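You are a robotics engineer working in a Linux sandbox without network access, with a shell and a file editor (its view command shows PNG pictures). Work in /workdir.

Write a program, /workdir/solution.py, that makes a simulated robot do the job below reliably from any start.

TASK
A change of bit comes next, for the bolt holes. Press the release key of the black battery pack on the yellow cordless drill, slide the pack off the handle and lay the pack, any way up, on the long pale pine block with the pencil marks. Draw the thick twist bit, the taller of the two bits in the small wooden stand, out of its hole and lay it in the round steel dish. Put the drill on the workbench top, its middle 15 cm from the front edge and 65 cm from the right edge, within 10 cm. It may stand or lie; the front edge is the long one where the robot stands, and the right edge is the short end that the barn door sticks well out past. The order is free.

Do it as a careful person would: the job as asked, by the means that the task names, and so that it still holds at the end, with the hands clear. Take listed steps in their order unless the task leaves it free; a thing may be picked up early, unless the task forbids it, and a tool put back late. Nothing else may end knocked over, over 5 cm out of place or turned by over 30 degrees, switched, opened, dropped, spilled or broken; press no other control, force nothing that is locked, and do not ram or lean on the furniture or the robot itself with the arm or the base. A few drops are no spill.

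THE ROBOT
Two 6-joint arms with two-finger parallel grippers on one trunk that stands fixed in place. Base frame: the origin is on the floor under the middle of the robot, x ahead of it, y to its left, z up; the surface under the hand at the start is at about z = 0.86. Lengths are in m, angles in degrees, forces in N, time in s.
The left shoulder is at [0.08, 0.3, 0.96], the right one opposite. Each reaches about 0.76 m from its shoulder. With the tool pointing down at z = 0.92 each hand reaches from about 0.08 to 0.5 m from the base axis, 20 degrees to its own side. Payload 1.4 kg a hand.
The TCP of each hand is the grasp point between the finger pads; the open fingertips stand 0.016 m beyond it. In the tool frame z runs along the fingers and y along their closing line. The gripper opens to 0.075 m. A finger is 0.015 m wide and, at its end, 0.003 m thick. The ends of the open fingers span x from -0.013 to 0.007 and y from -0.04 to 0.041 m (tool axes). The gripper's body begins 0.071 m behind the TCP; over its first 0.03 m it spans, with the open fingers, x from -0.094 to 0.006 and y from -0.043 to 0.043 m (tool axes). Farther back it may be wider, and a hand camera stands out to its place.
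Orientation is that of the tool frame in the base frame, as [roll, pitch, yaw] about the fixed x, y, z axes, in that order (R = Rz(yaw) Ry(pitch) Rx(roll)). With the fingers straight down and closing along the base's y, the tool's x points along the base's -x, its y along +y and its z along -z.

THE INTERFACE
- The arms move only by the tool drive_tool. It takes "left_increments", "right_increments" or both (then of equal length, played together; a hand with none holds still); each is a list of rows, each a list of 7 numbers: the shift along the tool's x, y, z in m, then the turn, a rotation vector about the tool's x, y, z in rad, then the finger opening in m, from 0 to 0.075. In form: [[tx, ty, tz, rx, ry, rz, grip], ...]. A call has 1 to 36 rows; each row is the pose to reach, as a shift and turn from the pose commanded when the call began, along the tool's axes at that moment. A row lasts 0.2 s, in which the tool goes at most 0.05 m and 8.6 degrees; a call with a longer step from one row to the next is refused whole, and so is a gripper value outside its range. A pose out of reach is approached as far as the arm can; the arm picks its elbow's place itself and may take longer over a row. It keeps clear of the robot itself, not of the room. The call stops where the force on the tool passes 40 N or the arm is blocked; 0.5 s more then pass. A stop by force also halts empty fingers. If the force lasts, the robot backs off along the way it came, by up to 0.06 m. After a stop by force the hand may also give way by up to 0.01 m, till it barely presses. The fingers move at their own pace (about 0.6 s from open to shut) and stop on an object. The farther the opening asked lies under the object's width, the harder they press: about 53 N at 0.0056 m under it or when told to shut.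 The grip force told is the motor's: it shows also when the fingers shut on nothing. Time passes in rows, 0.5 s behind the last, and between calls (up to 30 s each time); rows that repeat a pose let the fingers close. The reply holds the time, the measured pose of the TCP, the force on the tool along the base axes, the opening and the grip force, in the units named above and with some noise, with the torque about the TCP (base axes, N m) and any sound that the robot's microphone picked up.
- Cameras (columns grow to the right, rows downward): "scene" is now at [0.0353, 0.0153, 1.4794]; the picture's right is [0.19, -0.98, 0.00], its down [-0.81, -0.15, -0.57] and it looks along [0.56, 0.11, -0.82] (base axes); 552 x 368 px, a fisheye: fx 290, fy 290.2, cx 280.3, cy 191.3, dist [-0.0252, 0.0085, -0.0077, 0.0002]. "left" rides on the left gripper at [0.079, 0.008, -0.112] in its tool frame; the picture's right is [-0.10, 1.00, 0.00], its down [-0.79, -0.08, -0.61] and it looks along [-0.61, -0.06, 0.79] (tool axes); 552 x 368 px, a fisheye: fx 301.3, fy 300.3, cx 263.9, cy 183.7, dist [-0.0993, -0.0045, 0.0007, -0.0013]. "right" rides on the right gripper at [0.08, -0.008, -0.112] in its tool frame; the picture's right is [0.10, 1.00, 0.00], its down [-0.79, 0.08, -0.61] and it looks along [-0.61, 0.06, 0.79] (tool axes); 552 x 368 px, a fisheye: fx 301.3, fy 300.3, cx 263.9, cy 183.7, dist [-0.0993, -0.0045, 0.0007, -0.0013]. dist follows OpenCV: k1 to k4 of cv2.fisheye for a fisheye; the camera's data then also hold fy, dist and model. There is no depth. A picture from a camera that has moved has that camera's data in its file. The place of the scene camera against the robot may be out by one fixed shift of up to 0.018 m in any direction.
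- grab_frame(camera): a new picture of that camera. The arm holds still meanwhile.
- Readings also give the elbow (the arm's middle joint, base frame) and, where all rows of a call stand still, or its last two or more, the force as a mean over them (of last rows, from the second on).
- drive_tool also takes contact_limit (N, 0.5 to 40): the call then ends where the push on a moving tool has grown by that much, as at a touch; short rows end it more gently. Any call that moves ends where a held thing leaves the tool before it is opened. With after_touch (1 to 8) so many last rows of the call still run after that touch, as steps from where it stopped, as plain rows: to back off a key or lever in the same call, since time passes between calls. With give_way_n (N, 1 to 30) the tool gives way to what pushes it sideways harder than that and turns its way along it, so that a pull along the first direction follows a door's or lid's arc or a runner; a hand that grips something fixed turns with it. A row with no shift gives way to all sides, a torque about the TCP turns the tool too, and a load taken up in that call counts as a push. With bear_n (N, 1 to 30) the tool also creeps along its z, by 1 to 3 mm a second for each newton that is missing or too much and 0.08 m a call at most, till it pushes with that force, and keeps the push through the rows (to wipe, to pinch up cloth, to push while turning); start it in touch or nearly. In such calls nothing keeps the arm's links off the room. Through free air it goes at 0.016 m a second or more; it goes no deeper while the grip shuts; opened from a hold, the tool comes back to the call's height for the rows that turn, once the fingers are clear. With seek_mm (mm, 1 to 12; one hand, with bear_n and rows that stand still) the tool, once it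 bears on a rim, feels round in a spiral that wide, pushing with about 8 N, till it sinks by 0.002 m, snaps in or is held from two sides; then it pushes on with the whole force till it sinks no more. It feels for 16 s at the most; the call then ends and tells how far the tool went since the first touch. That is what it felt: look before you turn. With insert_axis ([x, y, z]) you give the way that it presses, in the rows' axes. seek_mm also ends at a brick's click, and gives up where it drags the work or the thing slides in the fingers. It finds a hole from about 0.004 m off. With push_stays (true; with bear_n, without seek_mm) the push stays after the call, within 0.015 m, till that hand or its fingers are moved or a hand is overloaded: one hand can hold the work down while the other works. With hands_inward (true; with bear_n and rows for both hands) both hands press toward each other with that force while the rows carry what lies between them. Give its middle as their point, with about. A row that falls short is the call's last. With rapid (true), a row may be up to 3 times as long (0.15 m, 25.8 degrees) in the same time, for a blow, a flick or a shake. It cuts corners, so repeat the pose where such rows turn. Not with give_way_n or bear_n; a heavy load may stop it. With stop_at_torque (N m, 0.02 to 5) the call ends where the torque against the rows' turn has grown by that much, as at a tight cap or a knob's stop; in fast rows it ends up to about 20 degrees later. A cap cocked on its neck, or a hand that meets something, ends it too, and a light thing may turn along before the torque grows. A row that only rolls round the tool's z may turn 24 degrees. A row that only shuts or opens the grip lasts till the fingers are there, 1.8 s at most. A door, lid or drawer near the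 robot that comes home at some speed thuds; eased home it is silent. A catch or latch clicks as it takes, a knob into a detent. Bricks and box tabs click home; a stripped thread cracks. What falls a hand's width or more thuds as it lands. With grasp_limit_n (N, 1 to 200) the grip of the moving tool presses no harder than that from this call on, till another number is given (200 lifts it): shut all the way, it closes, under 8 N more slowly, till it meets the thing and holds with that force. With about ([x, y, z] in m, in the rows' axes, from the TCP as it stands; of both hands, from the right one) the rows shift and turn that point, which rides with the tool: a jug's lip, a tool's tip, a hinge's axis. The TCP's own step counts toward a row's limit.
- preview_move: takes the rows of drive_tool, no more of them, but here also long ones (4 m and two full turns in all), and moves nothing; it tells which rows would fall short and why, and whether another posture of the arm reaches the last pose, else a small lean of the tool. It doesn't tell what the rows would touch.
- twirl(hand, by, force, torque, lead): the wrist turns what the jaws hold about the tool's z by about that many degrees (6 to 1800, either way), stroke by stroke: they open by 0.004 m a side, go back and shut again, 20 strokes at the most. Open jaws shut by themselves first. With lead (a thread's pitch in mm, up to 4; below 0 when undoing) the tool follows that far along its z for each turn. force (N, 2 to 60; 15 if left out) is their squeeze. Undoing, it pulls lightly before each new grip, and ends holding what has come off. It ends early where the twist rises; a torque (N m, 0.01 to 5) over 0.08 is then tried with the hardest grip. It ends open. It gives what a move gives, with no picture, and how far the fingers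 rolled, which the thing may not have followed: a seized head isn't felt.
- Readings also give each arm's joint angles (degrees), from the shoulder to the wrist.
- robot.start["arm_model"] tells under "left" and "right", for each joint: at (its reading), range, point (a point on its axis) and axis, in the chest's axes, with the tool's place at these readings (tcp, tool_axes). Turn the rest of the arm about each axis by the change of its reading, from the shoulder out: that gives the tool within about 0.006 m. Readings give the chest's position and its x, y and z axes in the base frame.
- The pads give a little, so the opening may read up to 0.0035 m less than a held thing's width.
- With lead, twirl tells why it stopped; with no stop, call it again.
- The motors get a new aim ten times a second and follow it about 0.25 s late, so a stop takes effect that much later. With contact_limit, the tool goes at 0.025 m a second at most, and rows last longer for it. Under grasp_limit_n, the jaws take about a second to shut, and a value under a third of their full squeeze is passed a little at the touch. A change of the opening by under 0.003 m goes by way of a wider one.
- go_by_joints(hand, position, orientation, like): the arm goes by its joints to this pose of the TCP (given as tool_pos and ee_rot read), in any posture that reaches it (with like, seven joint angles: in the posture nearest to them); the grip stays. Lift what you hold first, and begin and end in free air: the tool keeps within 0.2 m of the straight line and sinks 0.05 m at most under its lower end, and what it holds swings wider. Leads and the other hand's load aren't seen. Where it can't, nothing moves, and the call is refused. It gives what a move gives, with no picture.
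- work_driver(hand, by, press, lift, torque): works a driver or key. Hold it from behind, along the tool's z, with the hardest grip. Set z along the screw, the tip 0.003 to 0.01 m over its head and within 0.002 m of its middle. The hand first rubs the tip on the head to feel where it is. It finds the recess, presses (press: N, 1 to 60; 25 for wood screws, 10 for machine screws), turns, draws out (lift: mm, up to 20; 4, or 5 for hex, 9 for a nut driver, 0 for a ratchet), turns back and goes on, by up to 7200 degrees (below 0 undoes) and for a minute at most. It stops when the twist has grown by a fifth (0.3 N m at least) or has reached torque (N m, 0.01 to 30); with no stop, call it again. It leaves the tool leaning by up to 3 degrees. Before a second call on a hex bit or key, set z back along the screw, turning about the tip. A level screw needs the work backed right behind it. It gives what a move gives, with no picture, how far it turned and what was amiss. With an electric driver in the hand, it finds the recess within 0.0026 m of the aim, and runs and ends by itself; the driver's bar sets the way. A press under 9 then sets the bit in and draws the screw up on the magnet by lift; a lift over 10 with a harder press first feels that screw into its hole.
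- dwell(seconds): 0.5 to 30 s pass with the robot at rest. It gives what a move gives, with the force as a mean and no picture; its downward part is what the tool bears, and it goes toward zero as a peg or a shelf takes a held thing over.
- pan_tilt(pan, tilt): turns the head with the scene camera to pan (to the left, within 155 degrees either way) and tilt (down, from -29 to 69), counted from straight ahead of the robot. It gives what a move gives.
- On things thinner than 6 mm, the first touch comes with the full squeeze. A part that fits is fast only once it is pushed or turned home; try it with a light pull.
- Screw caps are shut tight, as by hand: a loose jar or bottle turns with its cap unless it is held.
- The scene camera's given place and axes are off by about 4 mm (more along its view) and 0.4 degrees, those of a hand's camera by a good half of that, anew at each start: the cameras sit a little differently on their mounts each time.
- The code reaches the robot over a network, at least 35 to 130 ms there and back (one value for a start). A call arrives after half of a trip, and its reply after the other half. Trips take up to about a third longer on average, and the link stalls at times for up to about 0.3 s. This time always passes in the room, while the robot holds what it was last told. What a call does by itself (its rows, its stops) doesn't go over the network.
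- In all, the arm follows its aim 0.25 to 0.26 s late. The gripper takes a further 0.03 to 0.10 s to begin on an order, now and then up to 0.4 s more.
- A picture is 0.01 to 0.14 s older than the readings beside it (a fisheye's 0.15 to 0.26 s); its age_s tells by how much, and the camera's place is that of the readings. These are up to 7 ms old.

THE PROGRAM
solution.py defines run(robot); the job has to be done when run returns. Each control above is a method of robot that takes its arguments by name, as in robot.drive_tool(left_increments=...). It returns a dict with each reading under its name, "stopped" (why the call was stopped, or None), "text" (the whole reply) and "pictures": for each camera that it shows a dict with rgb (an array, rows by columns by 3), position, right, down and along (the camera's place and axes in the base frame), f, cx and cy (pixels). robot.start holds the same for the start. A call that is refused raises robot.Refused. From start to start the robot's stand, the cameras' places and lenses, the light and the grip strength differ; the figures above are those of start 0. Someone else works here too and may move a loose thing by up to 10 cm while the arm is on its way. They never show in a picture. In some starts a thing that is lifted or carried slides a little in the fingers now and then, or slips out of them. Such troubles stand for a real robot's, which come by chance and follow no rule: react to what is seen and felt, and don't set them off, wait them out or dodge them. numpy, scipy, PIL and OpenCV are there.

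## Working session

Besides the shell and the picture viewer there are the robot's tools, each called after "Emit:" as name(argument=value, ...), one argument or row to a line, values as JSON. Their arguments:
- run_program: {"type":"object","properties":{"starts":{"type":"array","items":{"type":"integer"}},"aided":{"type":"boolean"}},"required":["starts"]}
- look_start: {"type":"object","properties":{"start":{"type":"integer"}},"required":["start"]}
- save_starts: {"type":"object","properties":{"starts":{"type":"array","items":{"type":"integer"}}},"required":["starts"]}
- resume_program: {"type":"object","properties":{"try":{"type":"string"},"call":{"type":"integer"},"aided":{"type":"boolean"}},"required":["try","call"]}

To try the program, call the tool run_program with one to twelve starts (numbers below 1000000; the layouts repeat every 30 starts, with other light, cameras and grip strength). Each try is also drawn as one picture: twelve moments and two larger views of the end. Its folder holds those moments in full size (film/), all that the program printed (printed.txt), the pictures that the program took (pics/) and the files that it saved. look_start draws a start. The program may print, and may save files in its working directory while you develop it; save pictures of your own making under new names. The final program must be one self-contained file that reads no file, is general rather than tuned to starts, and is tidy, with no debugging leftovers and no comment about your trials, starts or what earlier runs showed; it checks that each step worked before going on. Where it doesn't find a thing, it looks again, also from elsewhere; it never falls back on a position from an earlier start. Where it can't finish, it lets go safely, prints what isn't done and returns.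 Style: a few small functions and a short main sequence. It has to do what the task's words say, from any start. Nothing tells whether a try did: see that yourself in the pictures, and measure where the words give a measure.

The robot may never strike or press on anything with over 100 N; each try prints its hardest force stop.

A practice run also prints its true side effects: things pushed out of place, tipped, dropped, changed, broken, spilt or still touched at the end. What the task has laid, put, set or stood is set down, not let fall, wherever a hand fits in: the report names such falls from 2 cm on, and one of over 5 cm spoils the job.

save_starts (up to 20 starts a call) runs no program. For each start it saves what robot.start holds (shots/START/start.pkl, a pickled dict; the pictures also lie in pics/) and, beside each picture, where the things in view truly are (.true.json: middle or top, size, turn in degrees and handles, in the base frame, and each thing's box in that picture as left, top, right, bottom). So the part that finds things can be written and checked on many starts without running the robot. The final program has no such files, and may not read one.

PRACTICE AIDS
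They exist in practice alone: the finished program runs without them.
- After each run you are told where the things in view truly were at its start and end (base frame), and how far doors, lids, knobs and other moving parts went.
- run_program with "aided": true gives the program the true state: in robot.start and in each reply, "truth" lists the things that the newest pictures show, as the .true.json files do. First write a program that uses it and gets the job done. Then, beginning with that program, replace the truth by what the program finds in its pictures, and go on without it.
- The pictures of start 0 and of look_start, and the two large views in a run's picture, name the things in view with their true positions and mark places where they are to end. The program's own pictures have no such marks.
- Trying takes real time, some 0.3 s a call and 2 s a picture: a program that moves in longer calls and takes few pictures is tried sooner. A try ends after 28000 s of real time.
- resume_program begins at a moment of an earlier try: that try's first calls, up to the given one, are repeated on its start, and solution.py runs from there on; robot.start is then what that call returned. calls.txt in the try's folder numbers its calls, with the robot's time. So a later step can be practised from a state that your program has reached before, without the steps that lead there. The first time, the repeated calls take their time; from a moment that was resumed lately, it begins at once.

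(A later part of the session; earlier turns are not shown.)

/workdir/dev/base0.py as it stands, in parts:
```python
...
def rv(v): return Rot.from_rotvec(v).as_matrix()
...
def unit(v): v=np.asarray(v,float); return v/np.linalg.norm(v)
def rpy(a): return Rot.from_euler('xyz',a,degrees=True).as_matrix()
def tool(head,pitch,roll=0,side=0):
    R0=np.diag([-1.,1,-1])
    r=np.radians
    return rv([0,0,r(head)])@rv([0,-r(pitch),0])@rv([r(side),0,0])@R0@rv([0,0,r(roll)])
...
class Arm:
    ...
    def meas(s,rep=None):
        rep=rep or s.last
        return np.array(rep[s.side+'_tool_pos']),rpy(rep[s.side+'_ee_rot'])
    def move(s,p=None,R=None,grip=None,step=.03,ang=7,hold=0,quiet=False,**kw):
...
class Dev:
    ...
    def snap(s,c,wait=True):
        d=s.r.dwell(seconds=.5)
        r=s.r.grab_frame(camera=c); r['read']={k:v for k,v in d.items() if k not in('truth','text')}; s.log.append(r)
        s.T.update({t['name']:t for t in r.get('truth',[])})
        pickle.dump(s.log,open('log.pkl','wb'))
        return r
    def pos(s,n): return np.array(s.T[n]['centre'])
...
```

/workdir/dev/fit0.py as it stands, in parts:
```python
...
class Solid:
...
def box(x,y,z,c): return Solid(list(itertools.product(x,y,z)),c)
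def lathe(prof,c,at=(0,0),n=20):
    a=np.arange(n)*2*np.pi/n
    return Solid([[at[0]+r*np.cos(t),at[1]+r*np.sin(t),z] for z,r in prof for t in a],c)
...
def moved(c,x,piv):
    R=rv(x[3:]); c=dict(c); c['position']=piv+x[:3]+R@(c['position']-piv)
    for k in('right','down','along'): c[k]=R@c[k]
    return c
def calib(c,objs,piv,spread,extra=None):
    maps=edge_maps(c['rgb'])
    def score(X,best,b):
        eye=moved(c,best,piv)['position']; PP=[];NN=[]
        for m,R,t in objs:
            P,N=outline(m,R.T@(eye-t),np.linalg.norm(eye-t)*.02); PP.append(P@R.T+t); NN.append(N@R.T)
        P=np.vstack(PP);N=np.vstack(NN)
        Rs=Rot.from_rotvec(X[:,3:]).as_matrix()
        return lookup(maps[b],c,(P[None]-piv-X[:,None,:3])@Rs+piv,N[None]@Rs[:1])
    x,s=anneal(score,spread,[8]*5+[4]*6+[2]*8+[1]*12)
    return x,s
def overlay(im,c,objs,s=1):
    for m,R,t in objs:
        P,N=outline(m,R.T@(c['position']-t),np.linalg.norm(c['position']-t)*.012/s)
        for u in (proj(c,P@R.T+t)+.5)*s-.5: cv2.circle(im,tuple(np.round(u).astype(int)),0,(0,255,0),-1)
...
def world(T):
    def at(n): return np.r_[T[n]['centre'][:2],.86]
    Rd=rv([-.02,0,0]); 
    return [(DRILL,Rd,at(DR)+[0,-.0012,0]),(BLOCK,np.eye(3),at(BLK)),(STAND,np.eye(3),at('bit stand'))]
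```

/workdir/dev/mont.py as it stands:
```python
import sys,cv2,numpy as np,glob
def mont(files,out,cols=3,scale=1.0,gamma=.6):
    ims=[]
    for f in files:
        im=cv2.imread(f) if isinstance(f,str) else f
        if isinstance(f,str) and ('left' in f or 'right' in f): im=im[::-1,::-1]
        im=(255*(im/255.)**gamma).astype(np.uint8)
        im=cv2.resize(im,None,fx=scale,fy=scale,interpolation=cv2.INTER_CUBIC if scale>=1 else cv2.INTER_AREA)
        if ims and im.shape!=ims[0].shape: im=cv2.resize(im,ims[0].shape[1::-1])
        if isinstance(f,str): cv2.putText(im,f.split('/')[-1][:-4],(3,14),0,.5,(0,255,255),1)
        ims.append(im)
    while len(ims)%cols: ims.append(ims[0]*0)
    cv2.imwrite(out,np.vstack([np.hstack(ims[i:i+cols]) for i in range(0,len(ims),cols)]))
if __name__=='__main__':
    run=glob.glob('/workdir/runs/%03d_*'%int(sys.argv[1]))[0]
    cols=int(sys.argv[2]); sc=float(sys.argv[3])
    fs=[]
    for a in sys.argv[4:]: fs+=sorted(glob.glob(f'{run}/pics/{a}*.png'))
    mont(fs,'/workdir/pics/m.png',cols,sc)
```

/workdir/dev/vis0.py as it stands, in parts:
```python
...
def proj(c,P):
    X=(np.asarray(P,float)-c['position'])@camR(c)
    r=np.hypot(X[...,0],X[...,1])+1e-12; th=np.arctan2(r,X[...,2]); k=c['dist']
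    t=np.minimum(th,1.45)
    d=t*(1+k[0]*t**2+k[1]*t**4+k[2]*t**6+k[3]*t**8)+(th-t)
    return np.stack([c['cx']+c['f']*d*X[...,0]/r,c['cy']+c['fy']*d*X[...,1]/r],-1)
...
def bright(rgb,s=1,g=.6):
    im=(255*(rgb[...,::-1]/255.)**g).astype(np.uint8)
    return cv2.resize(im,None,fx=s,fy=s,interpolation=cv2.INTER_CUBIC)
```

```bash
cd /workdir/dev; cat > kin1.py <<'EOF'
UP=np.array([0,0,1.])
class Chain:
    def __init__(s,m,chest):
        P=np.array(m['point'])+chest; tcp=np.array(m['tcp'])+chest; R=np.array(m['tool_axes']).T
        s.foot=np.r_[P[0,:2],P[1,2]]; s.out=np.linalg.norm(P[1]-s.foot)
        s.upper=np.linalg.norm(P[3]-P[1]); s.fore=np.linalg.norm(P[4]-P[3])
        W=P[6]+R[:,2]*((P[5]-P[6])@R[:,2]); s.link=np.linalg.norm(W-P[4]); s.wrist=R.T@(W-tcp)
        lim=np.radians(m['range'])[[0,1,3,4,5,6]]; lim[4]-=np.pi/2; s.lim=lim
    def solve(s,p,R):
        W=p+R@s.wrist; z=R[:,2]; h=unit((W-s.foot)*[1,1,0]); n=np.cross(UP,h)
        l=unit(z-n*(z@n)); A=W-s.link*l; S=s.foot+s.out*h; d=np.linalg.norm(A-S)
        c=(d*d-s.upper**2-s.fore**2)/(2*s.upper*s.fore)
        bend=np.arccos(np.clip(c,-1,1))-max(0,c-1)
        lean=lambda v: np.arctan2(v@h,v[2])
        sh=lean(A-S)-np.arctan2(s.fore*np.sin(bend),s.upper+s.fore*np.cos(bend))
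        a=np.cross(l,n)
        q=np.array([np.arctan2(h[1],h[0]),sh,bend,(lean(l)-sh-bend+np.pi)%(2*np.pi)-np.pi,np.arcsin(z@n),np.arctan2(a@R[:,1],-a@R[:,0])])
        E=S+s.upper*(h*np.sin(sh)+UP*np.cos(sh))
        ax=np.array([UP,n,n,n,a,z]); pts=np.array([s.foot,S,E,A,W,W])
        return q,np.vstack([np.cross(ax,p-pts).T,ax.T]),pts
    def margin(s,p,R):
        q=s.solve(p,R)[0]; return np.degrees(np.minimum(q-s.lim[:,0],s.lim[:,1]-q))
def hand_balls(op):
    B=[]
    for sg in(1,-1):
        for x,y,z,r in[(.003,.002,.012,.004),(-.007,.002,.012,.004),(.002,.003,-.002,.005),(-.014,.003,-.002,.005),(.002,.005,-.018,.006),(-.027,.005,-.018,.006),(0,.009,-.035,.009),(-.038,.009,-.035,.009),(-.004,.013,-.055,.013),(-.03,.012,-.055,.012),(-.053,.011,-.055,.011)]:
            B.append([x,sg*(op/2+y),z,r])
        for x in(-.007,-.03,-.057,-.081): B+=[[x,sg*.032,-.084,.013],[x,sg*.011,-.084,.013]]
    B+=[[-.044,0,-.115,.035],[-.044,0,-.16,.04],[.083,0,-.118,.022],[.05,0,-.125,.01],[.02,0,-.125,.01]]
    return np.array(B)
def clearance(B,p,R,objs):
    P=B[:,:3]@R.T+p; d=P[:,2]-.86
    for m,Ro,t in objs:
        Q=(P-t)@Ro
        for s in m: d=np.minimum(d,(Q@s.planes[:,:3].T+s.planes[:,3]).max(1))
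    return d-B[:,3]
EOF
cat >> fit0.py <<'EOF'
def grip_piece(*st):
    a=np.arange(16)*np.pi/8
    return Solid([[.017*np.cos(t),y,z+.0235*np.sin(t)] for y,z in st for t in a],'dark')
H=(0,-.072)
PACK=[box((-.037,.037),(.106,.149),(.009,.122),'dark'),box((-.013,.013),(.097,.106),(.102,.12),'dark')]
BODY=[box((-.034,.034),(.087,.106),(.003,.098),'dark'),grip_piece((.087,.03),(.055,.03),(-.01,.044)),grip_piece((-.01,.044),(-.045,.045)),
  box((-.008,.008),(-.027,-.003),(.06,.084),'dark'),box((-.014,.014),(-.047,-.026),(.07,.095),'yellow'),
  lathe([(0,.022),(.008,.028),(.015,.0295)],'dark',H),lathe([(.015,.03),(.091,.03)],'yellow',H),lathe([(.091,.028),(.121,.025)],'steel',H),
  lathe([(.121,.025),(.144,.025)],'dark',H),lathe([(.15,.021),(.19,.021),(.205,.013)],'dark',H),lathe([(.205,.005),(.245,.005)],'steel',H),lathe([(.244,.0175),(.258,.0175)],'steel',H)]
DRILL=PACK+BODY
exec(open('kin1.py').read())
EOF
cat > t5.py <<'EOF'
from fit0 import *
d=pickle.load(open('../shots/0/start.pkl','rb'))
C={s:Chain(d['arm_model'][s],np.array([0,0,.96])) for s in ['left','right']}
log=pickle.load(open('../runs/006_start5/log.pkl','rb'))
for s in C:
    r=log[3]['read']; print(np.degrees(C[s].solve(np.array(r[s+'_tool_pos']),rpy(r[s+'_ee_rot']))[0]).round(1),r[s+'_joint angles'])
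r=np.radians
def hgrasp(lean,swing,cam):  # closing line across the handle
    return rv([0,-r(lean),0])@rv([r(swing),0,0])@np.diag([-1.,1,-1])@rv([0,0,r(90*cam)])
for side,t,op in [('left',[.72,.125],.066),('left',[.72,.075],.066),('left',[.62,-.025],.066),('right',[.62,-.025],.066),('right',[.52,.09],.06),('right',[.43,-.05],.06)]:
    t=np.r_[t,.86]; res=[]; B=hand_balls(op)
    for lean in range(0,80,5):
      for swing in range(-50,51,10):
        for cam in(1,-1):
          for y in(0,.01,.02,.03,.04):
            R=hgrasp(lean,swing,cam); p=t+[0,y,.042-.22*y]+R[:,2]*.002
            m=C[side].margin(p,R)
            if m.min()<5 or m[2]<20: continue
            cl=clearance(B,p,R,[(DRILL,np.eye(3),t)]); far=B[:,2]<-.01
            res.append((round(cl[far].min()*1000),round(cl[~far].min()*1000),lean,swing,cam,y,m.round().tolist()))
    print(side,t)
    for cam in(1,-1):
        for y in (0,.01,.03):
            for x in sorted([x for x in res if x[4]==cam and x[5]==y],reverse=True)[:1]: print('   ',x)
EOF
python3 t5.py
```

```text
[-25.   32.8  68.3  17.9  21.8 -12.5] [25.0, 32.7, 0.0, 82.2, 4.0, 111.8, 12.5]
[-45.1 -21.9  93.3  85.    6.1 -13.8] [-45.0, -21.9, 0.0, 107.1, 71.2, 84.0, -13.7]
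left [0.72  0.125 0.86 ]
    (-2, -8, 75, -20, 1, 0, [130.0, 61.0, 65.0, 68.0, 85.0, 33.0])
    (-4, 1, 45, -20, 1, 0.01, [132.0, 56.0, 29.0, 49.0, 79.0, 39.0])
    (3, -5, 50, -20, 1, 0.03, [134.0, 61.0, 44.0, 63.0, 79.0, 37.0])
    (2, 3, 45, 0, -1, 0, [134.0, 55.0, 26.0, 44.0, 78.0, 18.0])
    (4, -2, 65, 0, -1, 0.01, [135.0, 64.0, 61.0, 87.0, 76.0, 22.0])
    (7, -5, 50, 20, -1, 0.03, [131.0, 57.0, 33.0, 49.0, 56.0, 15.0])
left [0.72  0.075 0.86 ]
    (-2, -8, 75, -20, 1, 0, [125.0, 58.0, 58.0, 72.0, 86.0, 34.0])
    (-4, -4, 70, -30, 1, 0.01, [129.0, 60.0, 60.0, 76.0, 76.0, 34.0])
    (3, -5, 50, -20, 1, 0.03, [129.0, 57.0, 35.0, 59.0, 83.0, 40.0])
    (-2, 2, 50, 0, -1, 0, [129.0, 54.0, 28.0, 51.0, 74.0, 16.0])
    (4, -2, 65, 0, -1, 0.01, [130.0, 61.0, 55.0, 86.0, 71.0, 20.0])
    (6, -5, 55, 20, -1, 0.03, [126.0, 54.0, 31.0, 53.0, 51.0, 12.0])
left [ 0.62  -0.025  0.86 ]
    (-2, -8, 75, -20, 1, 0, [110.0, 65.0, 72.0, 65.0, 71.0, 38.0])
    (-4, 1, 45, -20, 1, 0.01, [114.0, 65.0, 47.0, 58.0, 83.0, 52.0])
    (3, -5, 50, -20, 1, 0.03, [115.0, 70.0, 60.0, 71.0, 82.0, 49.0])
    (-2, 2, 50, 0, -1, 0, [115.0, 68.0, 54.0, 59.0, 63.0, 5.0])
    (4, -2, 65, 0, -1, 0.01, [115.0, 71.0, 73.0, 85.0, 58.0, 12.0])
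    (3, -6, 60, 10, -1, 0.03, [114.0, 70.0, 66.0, 75.0, 50.0, 7.0])
right [ 0.62  -0.025  0.86 ]
    (-2, -8, 75, -20, 1, 0, [137.0, 68.0, 75.0, 75.0, 34.0, 13.0])
    (-4, -5, 75, -20, 1, 0.01, [136.0, 67.0, 73.0, 77.0, 33.0, 12.0])
    (1, -6, 65, -10, 1, 0.03, [137.0, 69.0, 69.0, 84.0, 47.0, 9.0])
    (2, 3, 45, 10, -1, 0, [140.0, 66.0, 47.0, 53.0, 74.0, 52.0])
    (4, -2, 65, 0, -1, 0.01, [134.0, 64.0, 59.0, 82.0, 54.0, 47.0])
    (7, -3, 45, 20, -1, 0.03, [140.0, 66.0, 50.0, 60.0, 83.0, 51.0])
right [0.52 0.09 0.86]
    (-4, -7, 75, -10, 1, 0, [121.0, 70.0, 78.0, 79.0, 29.0, 5.0])
    (-8, -4, 75, 0, 1, 0.01, [123.0, 71.0, 84.0, 68.0, 41.0, 11.0])
    (0, -3, 70, 0, 1, 0.03, [122.0, 70.0, 76.0, 82.0, 41.0, 5.0])
    (0, 8, 30, 20, -1, 0, [128.0, 63.0, 34.0, 34.0, 83.0, 66.0])
    (4, 1, 70, 0, -1, 0.01, [118.0, 59.0, 53.0, 79.0, 37.0, 54.0])
    (6, -1, 45, 20, -1, 0.03, [123.0, 66.0, 48.0, 56.0, 71.0, 62.0])
right [ 0.43 -0.05  0.86]
    (-4, -7, 75, -10, 1, 0, [124.0, 94.0, 47.0, 54.0, 32.0, 8.0])
    (-3, -6, 75, -10, 1, 0.01, [123.0, 93.0, 49.0, 55.0, 31.0, 7.0])
    (0, -3, 70, 0, 1, 0.03, [125.0, 95.0, 49.0, 57.0, 44.0, 7.0])
    (4, 9, 25, 10, -1, 0, [131.0, 94.0, 82.0, 42.0, 80.0, 65.0])
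    (4, 1, 70, 0, -1, 0.01, [118.0, 89.0, 64.0, 70.0, 38.0, 54.0])
    (6, -1, 45, 20, -1, 0.03, [126.0, 99.0, 69.0, 80.0, 74.0, 60.0])
```

```bash
cd /workdir/dev; python3 - <<'EOF'
s=open('kin1.py').read()
s=s.replace("lim[4]-=np.pi/2; s.lim=lim","q=s.solve(tcp,R)[0]; lim[4]-=np.pi/2; lim[1:4]+=(q[1:4]-np.radians(m['at'])[[1,3,4]])[:,None]; lim[2,0]=0; s.lim=lim")
open('kin1.py','w').write(s)
EOF
cat > e3.py <<'EOF'
def hgrasp(lean,swing,cam=-1):
    r=np.radians
    return rv([0,-r(lean),0])@rv([r(swing),0,0])@np.diag([-1.,1,-1])@rv([0,0,r(90*cam)])
def run(robot):
    L=Arm(robot,'left'); Rr=Arm(robot,'right'); D=Dev(robot)
    def go(A,p,R,snap=True):
        r=A.move(p,R,hold=1,quiet=True)
        if 'out of reach' in r['text']:
            print('unreachable',A.side,p); A.p,A.R=A.meas()
        if snap: D.snap(A.side)['cmd']=(A.p,A.R)
    L.move(L.p+[0,0,.08],quiet=True); Rr.move(Rr.p+[0,0,.08],quiet=True)
    go(L,[.2,.48,1.05],tool(45,25),0); go(Rr,[.2,-.48,1.05],tool(-45,25),0)
    robot.pan_tilt(pan=0,tilt=48); D.snap('scene')
    robot.pan_tilt(pan=-25,tilt=48); D.snap('scene')
    robot.pan_tilt(pan=0,tilt=48)
    dr=D.pos(DR)*[1,1,0]+[0,0,.86]; bit=D.pos(BIT); dish=D.pos(DISH); blk=D.pos(BLK)
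    go(L,blk+[-.04,0,.14],tool(0,25))
    go(L,dr+[-.15,.125,.2],tool(-10,45))
    go(L,dr+[-.06,.125,.17],tool(0,55))
    go(L,dr+[-.2,.08,.2],tool(-15,45))
    R=hgrasp(48,10); g=dr+[0,.02,.038]
    go(L,g-.22*R[:,2],R); go(L,g-.12*R[:,2],R); go(L,g-.07*R[:,2],R); D.snap('scene')
    go(L,g-.25*R[:,2],R,0)
    go(L,[.25,.45,1.08],tool(30,35),0)
    go(Rr,dish+[-.05,0,.16],tool(0,25))
    go(Rr,bit+[-.12,-.05,.08],tool(22,45))
    go(Rr,bit+[-.06,-.025,.05],tool(22,55)); D.snap('scene')
EOF
cat base0.py e3.py > ../solution.py
```

```text
(no output)
```

Emit:
run_program(
  starts=[0,1,2,8],
  aided=true,
)

```text
start 0: the program ran to its end; ended at 54 s after 47 calls; force stops 0; side effects: none; picture: runs/007_start0/film.png
truly, at the start (base frame, m): cordless drill middle [0.72, 0.125, 0.918], turned -180.0 degrees; black battery pack middle [0.72, 0.249, 0.924], turned -180.0 degrees; pine test block middle [0.51, 0.39, 0.879], turned -90.0 degrees; 3/8 inch twist bit middle [0.58, -0.062, 0.933], turned 180.0 degrees; steel parts dish middle [0.535, -0.259, 0.88], turned 180.0 degrees; workbench top top [0.695, 0.39, 0.86], turned -180.0 degrees; bit stand middle [0.58, -0.11, 0.877], turned -90.0 degrees; 1/8 inch pilot bit middle [0.58, -0.11, 0.915], turned 180.0 degrees; hex bolt middle [0.682, -0.288, 0.888], turned -163.0 degrees; hex bolt middle [0.702, -0.223, 0.866], turned -109.0 degrees; hex bolt middle [0.703, -0.171, 0.866], turned 83.0 degrees; hex bolt middle [0.702, -0.104, 0.866], turned -143.0 degrees; hex nut middle [0.751, -0.194, 0.864], turned -134.0 degrees; flat washer middle [0.778, -0.161, 0.861], turned -125.0 degrees; hex nut middle [0.774, -0.122, 0.864], turned -111.0 degrees; flat washer middle [0.804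, -0.189, 0.861], turned -136.0 degrees
truly, at the end (base frame, m): cordless drill middle [0.72, 0.125, 0.918], turned -180.0 degrees; black battery pack middle [0.72, 0.249, 0.924], turned -180.0 degrees; pine test block middle [0.51, 0.39, 0.879], turned -90.0 degrees; 3/8 inch twist bit middle [0.58, -0.062, 0.933], turned 180.0 degrees; steel parts dish middle [0.535, -0.259, 0.88], turned 180.0 degrees; workbench top top [0.695, 0.39, 0.86], turned -180.0 degrees; 1/8 inch pilot bit middle [0.58, -0.11, 0.915], turned 180.0 degrees; bit stand middle [0.58, -0.11, 0.877], turned -90.0 degrees; hex bolt middle [0.702, -0.104, 0.866], turned -143.0 degrees; drill gear slider middle [0.72, 0.017, 0.916], slid to -0.0 (shut 0.0, open 0.012); hex bolt middle [0.703, -0.171, 0.866], turned 83.0 degrees; drill clutch collar middle [0.72, 0.053, 0.992], turned to 0.0 degrees (shut 0.0, open 240.0); drill chuck middle [0.72, 0.054, 1.03], turned to 0.0 degrees (shut 0.0, open 360.0); chuck sleeve middle [0.72, 0.054, 1.031], turned to 0.0 degrees (shut 0.0, open 180.0); 35 mm Forstner bit middle [0.72, 0.055, 1.074], turned -180.0 degrees; hex bolt middle [0.702, -0.223, 0.866], turned -109.0 degrees
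truly, parts that move: black battery pack release key turns from 0 (shut) to 9 (open) degrees: -0 at the start, -0 to -0 on the way, -0 at the end; drill trigger slides from 0 (shut) to 9 (open) mm: -0 at the start, -0 to -0 on the way, -0 at the end; drill direction switch slides from -5 (shut) to 5 (open) mm: 5 at the start, 5 to 5 on the way, 5 at the end; chuck sleeve turns from 0 (shut) to 180 (open) degrees: 0 at the start, 0 to 0 on the way, 0 at the end; drill chuck turns from 0 (shut) to 360 (open) degrees: 0 at the start, 0 to 0 on the way, 0 at the end; drill clutch collar turns from 0 (shut) to 240 (open) degrees: 0 at the start, 0 to 0 on the way, 0 at the end; drill gear slider slides from 0 (shut) to 12 (open) mm: -0 at the start, -0 to -0 on the way, -0 at the end

start 1: the program ran to its end; ended at 56 s after 47 calls; force stops 0; side effects: none; picture: runs/007_start1/film.png
truly, at the start (base frame, m): cordless drill middle [0.67, 0.075, 0.918], turned -180.0 degrees; black battery pack middle [0.67, 0.199, 0.924], turned -180.0 degrees; pine test block middle [0.46, 0.34, 0.879], turned -90.0 degrees; 3/8 inch twist bit middle [0.53, -0.112, 0.933], turned 180.0 degrees; steel parts dish middle [0.485, -0.309, 0.88], turned 180.0 degrees; workbench top top [0.645, 0.34, 0.86], turned -180.0 degrees; bit stand middle [0.53, -0.16, 0.877], turned -90.0 degrees; 1/8 inch pilot bit middle [0.53, -0.16, 0.915], turned 180.0 degrees; black battery pack release key middle [0.67, 0.177, 0.97], turned to -0.0 degrees (shut 0.0, open 9.0); hex bolt middle [0.632, -0.338, 0.888], turned -163.0 degrees; drill trigger middle [0.67, 0.062, 0.935], slid to -0.0 (shut 0.0, open 0.009); drill direction switch middle [0.665, 0.039, 0.923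], slid to 0.005 (shut -0.005, open 0.005); hex bolt middle [0.652, -0.273, 0.866], turned -109.0 degrees; hex bolt middle [0.653, -0.221, 0.866], turned 83.0 degrees; drill clutch collar middle [0.67, 0.003, 0.992], turned to 0.0 degrees (shut 0.0, open 240.0); hex bolt middle [0.652, -0.154, 0.866], turned -143.0 degrees
truly, at the end (base frame, m): cordless drill middle [0.67, 0.075, 0.918], turned -180.0 degrees; black battery pack middle [0.67, 0.199, 0.924], turned -180.0 degrees; pine test block middle [0.46, 0.34, 0.879], turned -90.0 degrees; 3/8 inch twist bit middle [0.53, -0.112, 0.933], turned 180.0 degrees; steel parts dish middle [0.485, -0.309, 0.88], turned 180.0 degrees; workbench top top [0.645, 0.34, 0.86], turned -180.0 degrees; 1/8 inch pilot bit middle [0.53, -0.16, 0.915], turned 180.0 degrees; bit stand middle [0.53, -0.16, 0.877], turned -90.0 degrees; hex bolt middle [0.652, -0.154, 0.866], turned -143.0 degrees; hex bolt middle [0.653, -0.221, 0.866], turned 83.0 degrees; drill gear slider middle [0.67, -0.033, 0.916], slid to -0.0 (shut 0.0, open 0.012); drill clutch collar middle [0.67, 0.003, 0.992], turned to 0.0 degrees (shut 0.0, open 240.0); drill chuck middle [0.67, 0.004, 1.03], turned to 0.0 degrees (shut 0.0, open 360.0); chuck sleeve middle [0.67, 0.004, 1.031], turned to 0.0 degrees (shut 0.0, open 180.0); hex bolt middle [0.652, -0.273, 0.866], turned -109.0 degrees; hex bolt middle [0.632, -0.338, 0.888], turned -163.0 degrees
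truly, parts that move: black battery pack release key turns from 0 (shut) to 9 (open) degrees: -0 at the start, -0 to -0 on the way, -0 at the end; drill trigger slides from 0 (shut) to 9 (open) mm: -0 at the start, -0 to -0 on the way, -0 at the end; drill direction switch slides from -5 (shut) to 5 (open) mm: 5 at the start, 5 to 5 on the way, 5 at the end; drill clutch collar turns from 0 (shut) to 240 (open) degrees: 0 at the start, 0 to 0 on the way, 0 at the end; drill chuck turns from 0 (shut) to 360 (open) degrees: 0 at the start, 0 to 0 on the way, 0 at the end; chuck sleeve turns from 0 (shut) to 180 (open) degrees: 0 at the start, 0 to 0 on the way, 0 at the end; drill gear slider slides from 0 (shut) to 12 (open) mm: -0 at the start, -0 to -0 on the way, -0 at the end
unreachable left [0.4870363  0.05158796 1.06274125]

start 2: the program ran to its end; ended at 57 s after 47 calls; force stops 0; side effects: none; picture: runs/007_start2/film.png
truly, at the start (base frame, m): cordless drill middle [0.72, 0.075, 0.918], turned -180.0 degrees; black battery pack middle [0.72, 0.199, 0.924], turned -180.0 degrees; pine test block middle [0.51, 0.34, 0.879], turned -90.0 degrees; 3/8 inch twist bit middle [0.58, -0.112, 0.933], turned 180.0 degrees; steel parts dish middle [0.535, -0.309, 0.88], turned 180.0 degrees; workbench top top [0.695, 0.34, 0.86], turned -180.0 degrees; bit stand middle [0.58, -0.16, 0.877], turned -90.0 degrees; 1/8 inch pilot bit middle [0.58, -0.16, 0.915], turned 180.0 degrees; hex bolt middle [0.682, -0.338, 0.888], turned -163.0 degrees; hex bolt middle [0.702, -0.273, 0.866], turned -109.0 degrees; hex bolt middle [0.703, -0.221, 0.866], turned 83.0 degrees; hex bolt middle [0.702, -0.154, 0.866], turned -143.0 degrees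; hex nut middle [0.738, -0.332, 0.864], turned 180.0 degrees; hex nut middle [0.751, -0.244, 0.864], turned -134.0 degrees; hex nut middle [0.768, -0.269, 0.864], turned -157.0 degrees; flat washer middle [0.786, -0.322, 0.861], turned -169.0 degrees
truly, at the end (base frame, m): cordless drill middle [0.72, 0.075, 0.918], turned -180.0 degrees; black battery pack middle [0.72, 0.199, 0.924], turned -180.0 degrees; pine test block middle [0.51, 0.34, 0.879], turned -90.0 degrees; 3/8 inch twist bit middle [0.58, -0.112, 0.933], turned 180.0 degrees; steel parts dish middle [0.535, -0.309, 0.88], turned 180.0 degrees; workbench top top [0.695, 0.34, 0.86], turned -180.0 degrees; 1/8 inch pilot bit middle [0.58, -0.16, 0.915], turned 180.0 degrees; bit stand middle [0.58, -0.16, 0.877], turned -90.0 degrees; hex bolt middle [0.702, -0.154, 0.866], turned -143.0 degrees; hex bolt middle [0.703, -0.221, 0.866], turned 83.0 degrees; drill gear slider middle [0.72, -0.033, 0.916], slid to -0.0 (shut 0.0, open 0.012); drill clutch collar middle [0.72, 0.003, 0.992], turned to 0.0 degrees (shut 0.0, open 240.0); drill chuck middle [0.72, 0.004, 1.03], turned to 0.0 degrees (shut 0.0, open 360.0); chuck sleeve middle [0.72, 0.004, 1.031], turned to 0.0 degrees (shut 0.0, open 180.0); hex bolt middle [0.702, -0.273, 0.866], turned -109.0 degrees; 35 mm Forstner bit middle [0.72, 0.005, 1.074], turned -180.0 degrees
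truly, parts that move: black battery pack release key turns from 0 (shut) to 9 (open) degrees: -0 at the start, -0 to -0 on the way, -0 at the end; drill trigger slides from 0 (shut) to 9 (open) mm: -0 at the start, -0 to -0 on the way, -0 at the end; drill direction switch slides from -5 (shut) to 5 (open) mm: 5 at the start, 5 to 5 on the way, 5 at the end; chuck sleeve turns from 0 (shut) to 180 (open) degrees: 0 at the start, 0 to 0 on the way, 0 at the end; drill chuck turns from 0 (shut) to 360 (open) degrees: 0 at the start, 0 to 0 on the way, 0 at the end; drill clutch collar turns from 0 (shut) to 240 (open) degrees: 0 at the start, 0 to 0 on the way, 0 at the end; drill gear slider slides from 0 (shut) to 12 (open) mm: -0 at the start, -0 to -0 on the way, -0 at the end

start 8: the program ran to its end; ended at 52 s after 47 calls; force stops 0; side effects: none; picture: runs/007_start8/film.png
truly, at the start (base frame, m): cordless drill middle [0.62, -0.025, 0.918], turned -180.0 degrees; black battery pack middle [0.62, 0.099, 0.924], turned -180.0 degrees; pine test block middle [0.41, 0.24, 0.879], turned -90.0 degrees; 3/8 inch twist bit middle [0.48, -0.212, 0.933], turned 180.0 degrees; steel parts dish middle [0.435, -0.409, 0.88], turned 180.0 degrees; workbench top top [0.595, 0.24, 0.86], turned -180.0 degrees; bit stand middle [0.48, -0.26, 0.877], turned -90.0 degrees; 9/16 inch spanner middle [0.665, 0.395, 0.864], turned -172.0 degrees; hex bolt middle [0.603, -0.321, 0.866], turned 83.0 degrees; hex bolt middle [0.602, -0.254, 0.866], turned -143.0 degrees; hex bolt middle [0.582, -0.438, 0.888], turned -163.0 degrees; hex nut middle [0.651, -0.344, 0.864], turned -134.0 degrees; hex nut middle [0.638, -0.432, 0.864], turned 180.0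 degrees; drill gear slider middle [0.62, -0.133, 0.916], slid to -0.0 (shut 0.0, open 0.012); lag screw middle [0.718, 0.327, 0.866], turned -93.0 degrees; hex nut middle [0.668, -0.369, 0.864], turned -157.0 degrees
truly, at the end (base frame, m): cordless drill middle [0.62, -0.025, 0.918], turned -180.0 degrees; black battery pack middle [0.62, 0.099, 0.924], turned -180.0 degrees; pine test block middle [0.41, 0.24, 0.879], turned -90.0 degrees; 3/8 inch twist bit middle [0.48, -0.212, 0.933], turned 180.0 degrees; steel parts dish middle [0.435, -0.409, 0.88], turned 180.0 degrees; workbench top top [0.595, 0.24, 0.86], turned -180.0 degrees; 1/8 inch pilot bit middle [0.48, -0.26, 0.915], turned 180.0 degrees; bit stand middle [0.48, -0.26, 0.877], turned -90.0 degrees; hex bolt middle [0.602, -0.254, 0.866], turned -143.0 degrees; hex bolt middle [0.603, -0.321, 0.866], turned 83.0 degrees; drill gear slider middle [0.62, -0.133, 0.916], slid to -0.0 (shut 0.0, open 0.012); drill clutch collar middle [0.62, -0.097, 0.992], turned to 0.0 degrees (shut 0.0, open 240.0); drill chuck middle [0.62, -0.096, 1.03], turned to 0.0 degrees (shut 0.0, open 360.0); chuck sleeve middle [0.62, -0.096, 1.031], turned to 0.0 degrees (shut 0.0, open 180.0); hex bolt middle [0.602, -0.373, 0.866], turned -109.0 degrees; drill direction switch middle [0.615, -0.061, 0.923], slid to 0.005 (shut -0.005, open 0.005)
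truly, parts that move: drill gear slider slides from 0 (shut) to 12 (open) mm: -0 at the start, -0 to -0 on the way, -0 at the end; drill clutch collar turns from 0 (shut) to 240 (open) degrees: 0 at the start, 0 to 0 on the way, 0 at the end; black battery pack release key turns from 0 (shut) to 9 (open) degrees: -0 at the start, -0 to -0 on the way, -0 at the end; drill trigger slides from 0 (shut) to 9 (open) mm: -0 at the start, -0 to -0 on the way, -0 at the end; drill direction switch slides from -5 (shut) to 5 (open) mm: 5 at the start, 5 to 5 on the way, 5 at the end; chuck sleeve turns from 0 (shut) to 180 (open) degrees: 0 at the start, 0 to 0 on the way, 0 at the end; drill chuck turns from 0 (shut) to 360 (open) degrees: 0 at the start, 0 to 0 on the way, 0 at the end
unreachable left [ 0.45899195 -0.0432026   1.0429723 ]
unreachable left [ 0.53217743 -0.02583778  0.9770758 ]
unreachable left [ 0.56877016 -0.01715537  0.94412755]
unreachable left [ 0.4370363  -0.04841204  1.06274125]
```

```bash
cd /workdir/dev; cat >> fit0.py <<'EOF'
def hand_solids(op):
    f=[(.009,0,.015),(.009,.003,.015),(-.007,0,.018),(-.007,.003,.018),(.01,0,-.07),(.009,.026,-.07),(.008,.026,-.048),(-.075,0,-.07),(-.075,.02,-.07)]
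    return [np.array([(x,s*(op/2+y),z) for x,y,z in f]) for s in(1,-1)]+[np.array(list(itertools.product((-.094,.008),(-.048,.048),(-.11,-.066))))]
def hand_mask(c,p,R,op):
    m=np.zeros(c['rgb'].shape[:2],np.uint8)
    for V in hand_solids(op):
        V=(V[:,None]+V[None]).reshape(-1,3)/2
        cv2.fillConvexPoly(m,cv2.convexHull(np.round(proj(c,V@R.T+p)).astype(np.int32)),1)
    v,u=np.indices(m.shape); m|=np.hypot(u-c['cx'],v-c['cy'])>283
    return cv2.dilate(m,np.ones((11,11)))>0
EOF
sed -i "s/def calib(c,objs,piv,spread,extra=None):/def calib(c,objs,piv,spread,mask=None):/; s/maps=edge_maps(c\['rgb'\])/maps=edge_maps(c['rgb'],mask)/" fit0.py
cat > t6.py <<'EOF'
from fit0 import *; from mont import mont
import sys
res={}
for st in (0,1,2,8):
  log=pickle.load(open(f'../runs/007_start{st}/log.pkl','rb'))
  T={t['name']:t for r in log for t in r['truth']}
  ims=[]; print('start',st)
  for i,r in enumerate(log):
    (n,c),=r['pictures'].items(); rd=r['read']; mask=None
    if n=='scene': piv=c['position']; sp=np.r_[[.01]*3,[.007]*3]; R=np.eye(3)
    else:
        piv=np.array(rd[n+'_tool_pos']); R=rpy(rd[n+'_ee_rot']); sp=np.r_[[.01]*3,[.06]*3]; mask=hand_mask(c,piv,R,rd[n+'_opening'])
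    x,s=calib(c,world(T),piv,sp,mask); c2=moved(c,x,piv); res[st,i]=(n,c2,T,x,mask)
    if n!='scene' or i==0: print(' ',i,n,(x[:3]*1000).round(0),np.degrees(x[3:]).round(1),round(s,2))
    im=bright(c['rgb']); overlay(im,c2,world(T))
    if mask is not None: im[mask^(cv2.erode(mask.astype(np.uint8),np.ones((3,3)))>0)]=(255,0,0)
    ims.append(im if n=='scene' else im[::-1,::-1])
  mont([ims[i] for i in (0,2,3,4,6,7,8,9,10,11,12,13)],f'../pics/m{st}.png',3,1,1)
pickle.dump(res,open('cal7.pkl','wb'))
EOF
python3 t6.py
```

```text
start 0
  0 scene [1. 4. 3.] [-0.1 -0.1  0. ] 0.44
  2 left [-6.  6.  7.] [-1.1 -2.1 -1.7] 0.38
  3 left [-15.   3.   7.] [-0.8 -2.3 -0.8] 0.26
  4 left [-11.   6.   7.] [-0.6 -1.3 -1. ] 0.25
  5 left [-9.  2.  3.] [-0.5 -3.1 -1.1] 0.28
  6 left [-15.  -1.   7.] [-1.1 -0.9 -2.7] 0.28
  7 left [-12.  -5.   7.] [-1.1 -0.6 -2.3] 0.24
  8 left [-14.  -7.   8.] [-1.  -1.1 -2.3] 0.22
  10 right [13. -3.  9.] [-0.2 -1.4  2.2] 0.25
  11 right [-5.  6. 13.] [-0.4 -4.2  0.6] 0.35
  12 right [-8.  6. 15.] [-0.3 -4.1  0.2] 0.32
start 1
  0 scene [ 4. -0. -3.] [-0.2 -0.1  0. ] 0.5
  2 left [-4. -0.  2.] [-0.2  2.3  2.2] 0.39
  3 left [-1.  1. -2.] [0.  2.2 2. ] 0.32
  4 left [-1.  3. -3.] [-0.9  2.7  1.4] 0.25
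  5 left [-0.  5. -4.] [0.1 1.5 1.6] 0.3
  6 left [-5.  8.  1.] [-0.3  0.5  0.7] 0.28
  7 left [-4.  1.  1.] [-0.6  1.1  0.6] 0.24
  8 left [-3.  0. -1.] [-0.1  0.9  1.2] 0.22
  10 right [-6. -9.  9.] [ 1.8  2.3 -1.5] 0.27
  11 right [-7. -5. -2.] [ 1.1  1.9 -0.8] 0.37
  12 right [-7. -5. -6.] [ 1.5  1.7 -0.9] 0.36
start 2
  0 scene [1. 6. 4.] [-0.1 -0.   0.1] 0.47
  2 left [-3.  7.  8.] [ 0.  -2.1  1.1] 0.36
  3 left [-10.   0.   9.] [-1.3 -2.6  2.4] 0.27
  4 left [-6.  3.  8.] [-2.  -2.6  0.8] 0.24
  5 left [-4.  1.  7.] [-1.2 -2.8  1.3] 0.28
  6 left [-11.  -4.  12.] [-2.7 -2.7  0.5] 0.26
  7 left [-11.  -6.  15.] [-3.  -0.7 -0.3] 0.23
  8 left [-12.  -9.  13.] [-2.8 -1.   0.2] 0.22
  10 right [ -7. -10.   7.] [ 1.1 -0.1  1.9] 0.25
  11 right [-6. -3.  2.] [-0.3 -0.6  2. ] 0.37
  12 right [-5. -4. -0.] [-0.5 -0.4  2.4] 0.38
start 8
  0 scene [  2. -10.  -2.] [-0.2 -0.2 -0.1] 0.48
  2 left [-2. -2.  7.] [-0.3 -3.4  1. ] 0.37
  3 left [-7. -5.  8.] [-1.5 -3.5  1.5] 0.27
  4 left [-8. -5. 10.] [-2.2 -2.9  0.8] 0.23
  5 left [ -9. -10.   9.] [-1.2 -3.6  1.8] 0.28
  6 left [-9. -5. 15.] [-2.4 -2.8  0.8] 0.27
  7 left [-13.  -6.  15.] [-2.4 -3.2  0.2] 0.26
  8 left [-9. -8. 16.] [-2.2 -2.5  1.5] 0.25
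  10 right [-4. -8.  5.] [-0.3  2.1  4.6] 0.25
  11 right [-6. -5. -2.] [-2.9  0.   3.6] 0.36
  12 right [-6. -4. -4.] [-3.5 -0.1  2.7] 0.35
```

View /workdir/pics/m0.png

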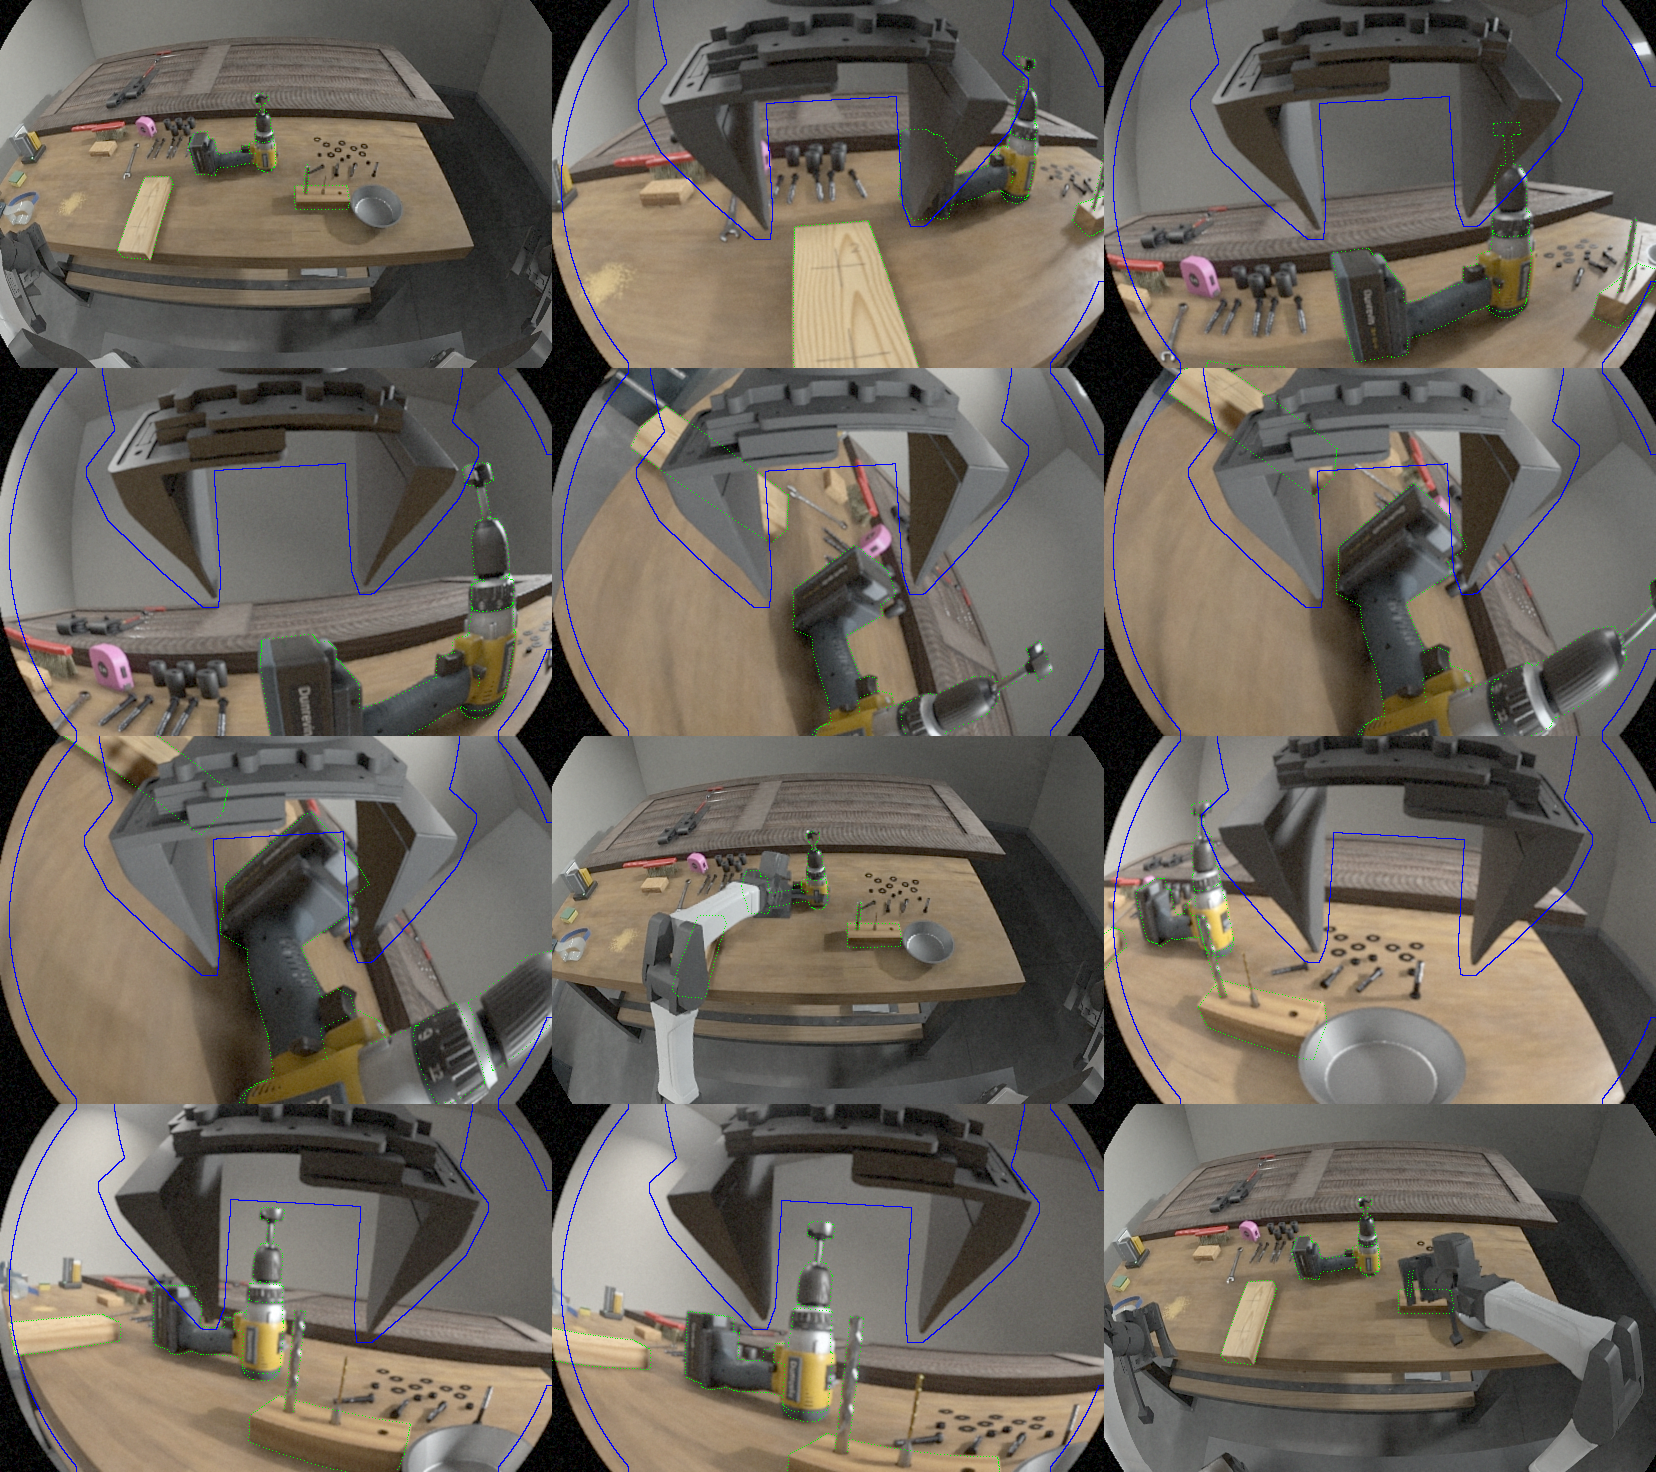

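```bash
cd /workdir/dev
cat > t7.py <<'EOF'
from fit0 import *
import re
d=pickle.load(open('../shots/0/start.pkl','rb'))
C=Chain(d['arm_model']['left'],np.array([0,0,.96])); print(np.degrees(C.lim).round(1),C.wrist,C.link,C.upper,C.fore)
for run in (5,6):
  log=pickle.load(open(f'../runs/00{run}_start5/log.pkl','rb'))
  for l in open(f'../runs/00{run}_start5/printed.txt'):
    if not l.startswith('t=') or 'gf 5' not in l: continue
    v=[np.array(x.replace(',',' ').split(),float) for x in re.findall(r'\[(.*?)\]',l)]
    if run==5 and v[0][2]>1.015: break
    R=tool(0,45 if run==5 else 62); qc=C.solve(v[0],R)[0]; qm,J,_=C.solve(v[0]+v[1]/1000,rv(np.radians(v[2]))@R)
    print(((qm-qc)).round(3),(J.T@np.r_[v[3],v[4]]).round(2),(J.T@[0,0,-1,0,0,0]).round(2))
EOF
python3 t7.py
```

```text
[[-148.   173. ]
 [ -88.   118. ]
 [   0.   161.2]
 [ -74.2  101.8]
 [ -88.    88. ]
 [-118.   118. ]] [-4.40227561e-02 -9.19746848e-05 -1.66324909e-01] 0.07403559155332384 0.26395277986791504 0.2522429582763412
[-0.003 -0.012  0.    -0.021 -0.014 -0.008] [ 0.02 -0.4  -0.08  0.15 -0.12 -0.07] [ 0.    0.57  0.39  0.14 -0.02  0.  ]
[-0.002 -0.     0.016 -0.033 -0.016 -0.013] [0.86 2.52 3.18 2.22 0.31 0.04] [ 0.    0.57  0.38  0.13 -0.02  0.  ]
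[-0.002  0.017  0.022 -0.033 -0.012 -0.024] [ 0.25  4.01  4.01  2.47  0.13 -0.1 ] [ 0.    0.57  0.38  0.13 -0.02  0.  ]
[-0.002  0.026  0.037 -0.034 -0.011 -0.03 ] [ 0.53  6.13  6.05  3.96  0.2  -0.03] [ 0.    0.57  0.37  0.12 -0.02  0.  ]
[-0.002 -0.027 -0.002 -0.027 -0.011 -0.013] [ 0.36 -0.63  0.94  0.72  0.18 -0.12] [ 0.    0.57  0.43  0.19 -0.02  0.  ]
[-0.002 -0.011  0.004 -0.033 -0.007 -0.021] [-0.2  -0.35 -0.52 -0.45  0.07 -0.2 ] [ 0.    0.57  0.43  0.19 -0.02  0.  ]
[-0.002 -0.004  0.027 -0.048 -0.004 -0.027] [ 0.36  2.93  3.18  1.46  0.33 -0.16] [ 0.    0.57  0.43  0.18 -0.02  0.  ]
[-0.001  0.008  0.022 -0.013 -0.009 -0.029] [-0.42  1.57  1.12  0.24 -0.21 -0.4 ] [ 0.    0.57  0.43  0.18 -0.03  0.  ]
[-0.001  0.017  0.03  -0.007 -0.013 -0.036] [ 0.22  4.24  4.69  2.3   0.18 -0.22] [ 0.    0.57  0.42  0.17 -0.03  0.  ]
[-0.001  0.023  0.04   0.007 -0.01  -0.051] [ 0.66  4.87  4.83  2.19  0.23 -0.4 ] [ 0.    0.56  0.42  0.17 -0.03  0.  ]
[-0.001  0.028  0.05   0.016 -0.009 -0.051] [ 0.    4.71  4.84  2.23  0.05 -0.35] [ 0.    0.56  0.42  0.16 -0.03  0.  ]
[-0.001  0.04   0.049  0.03  -0.01  -0.048] [ 0.32  5.55  5.25  2.36  0.08 -0.32] [ 0.    0.56  0.41  0.16 -0.03 -0.  ]
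[-0.003  0.041  0.056  0.047 -0.01  -0.042] [ 0.3   7.28  6.55  2.95  0.15 -0.2 ] [ 0.    0.56  0.41  0.16 -0.03 -0.  ]
[-0.001  0.046  0.059  0.065 -0.012 -0.03 ] [ 0.48  6.38  6.2   3.08  0.26 -0.07] [ 0.    0.55  0.4   0.15 -0.03 -0.  ]
```

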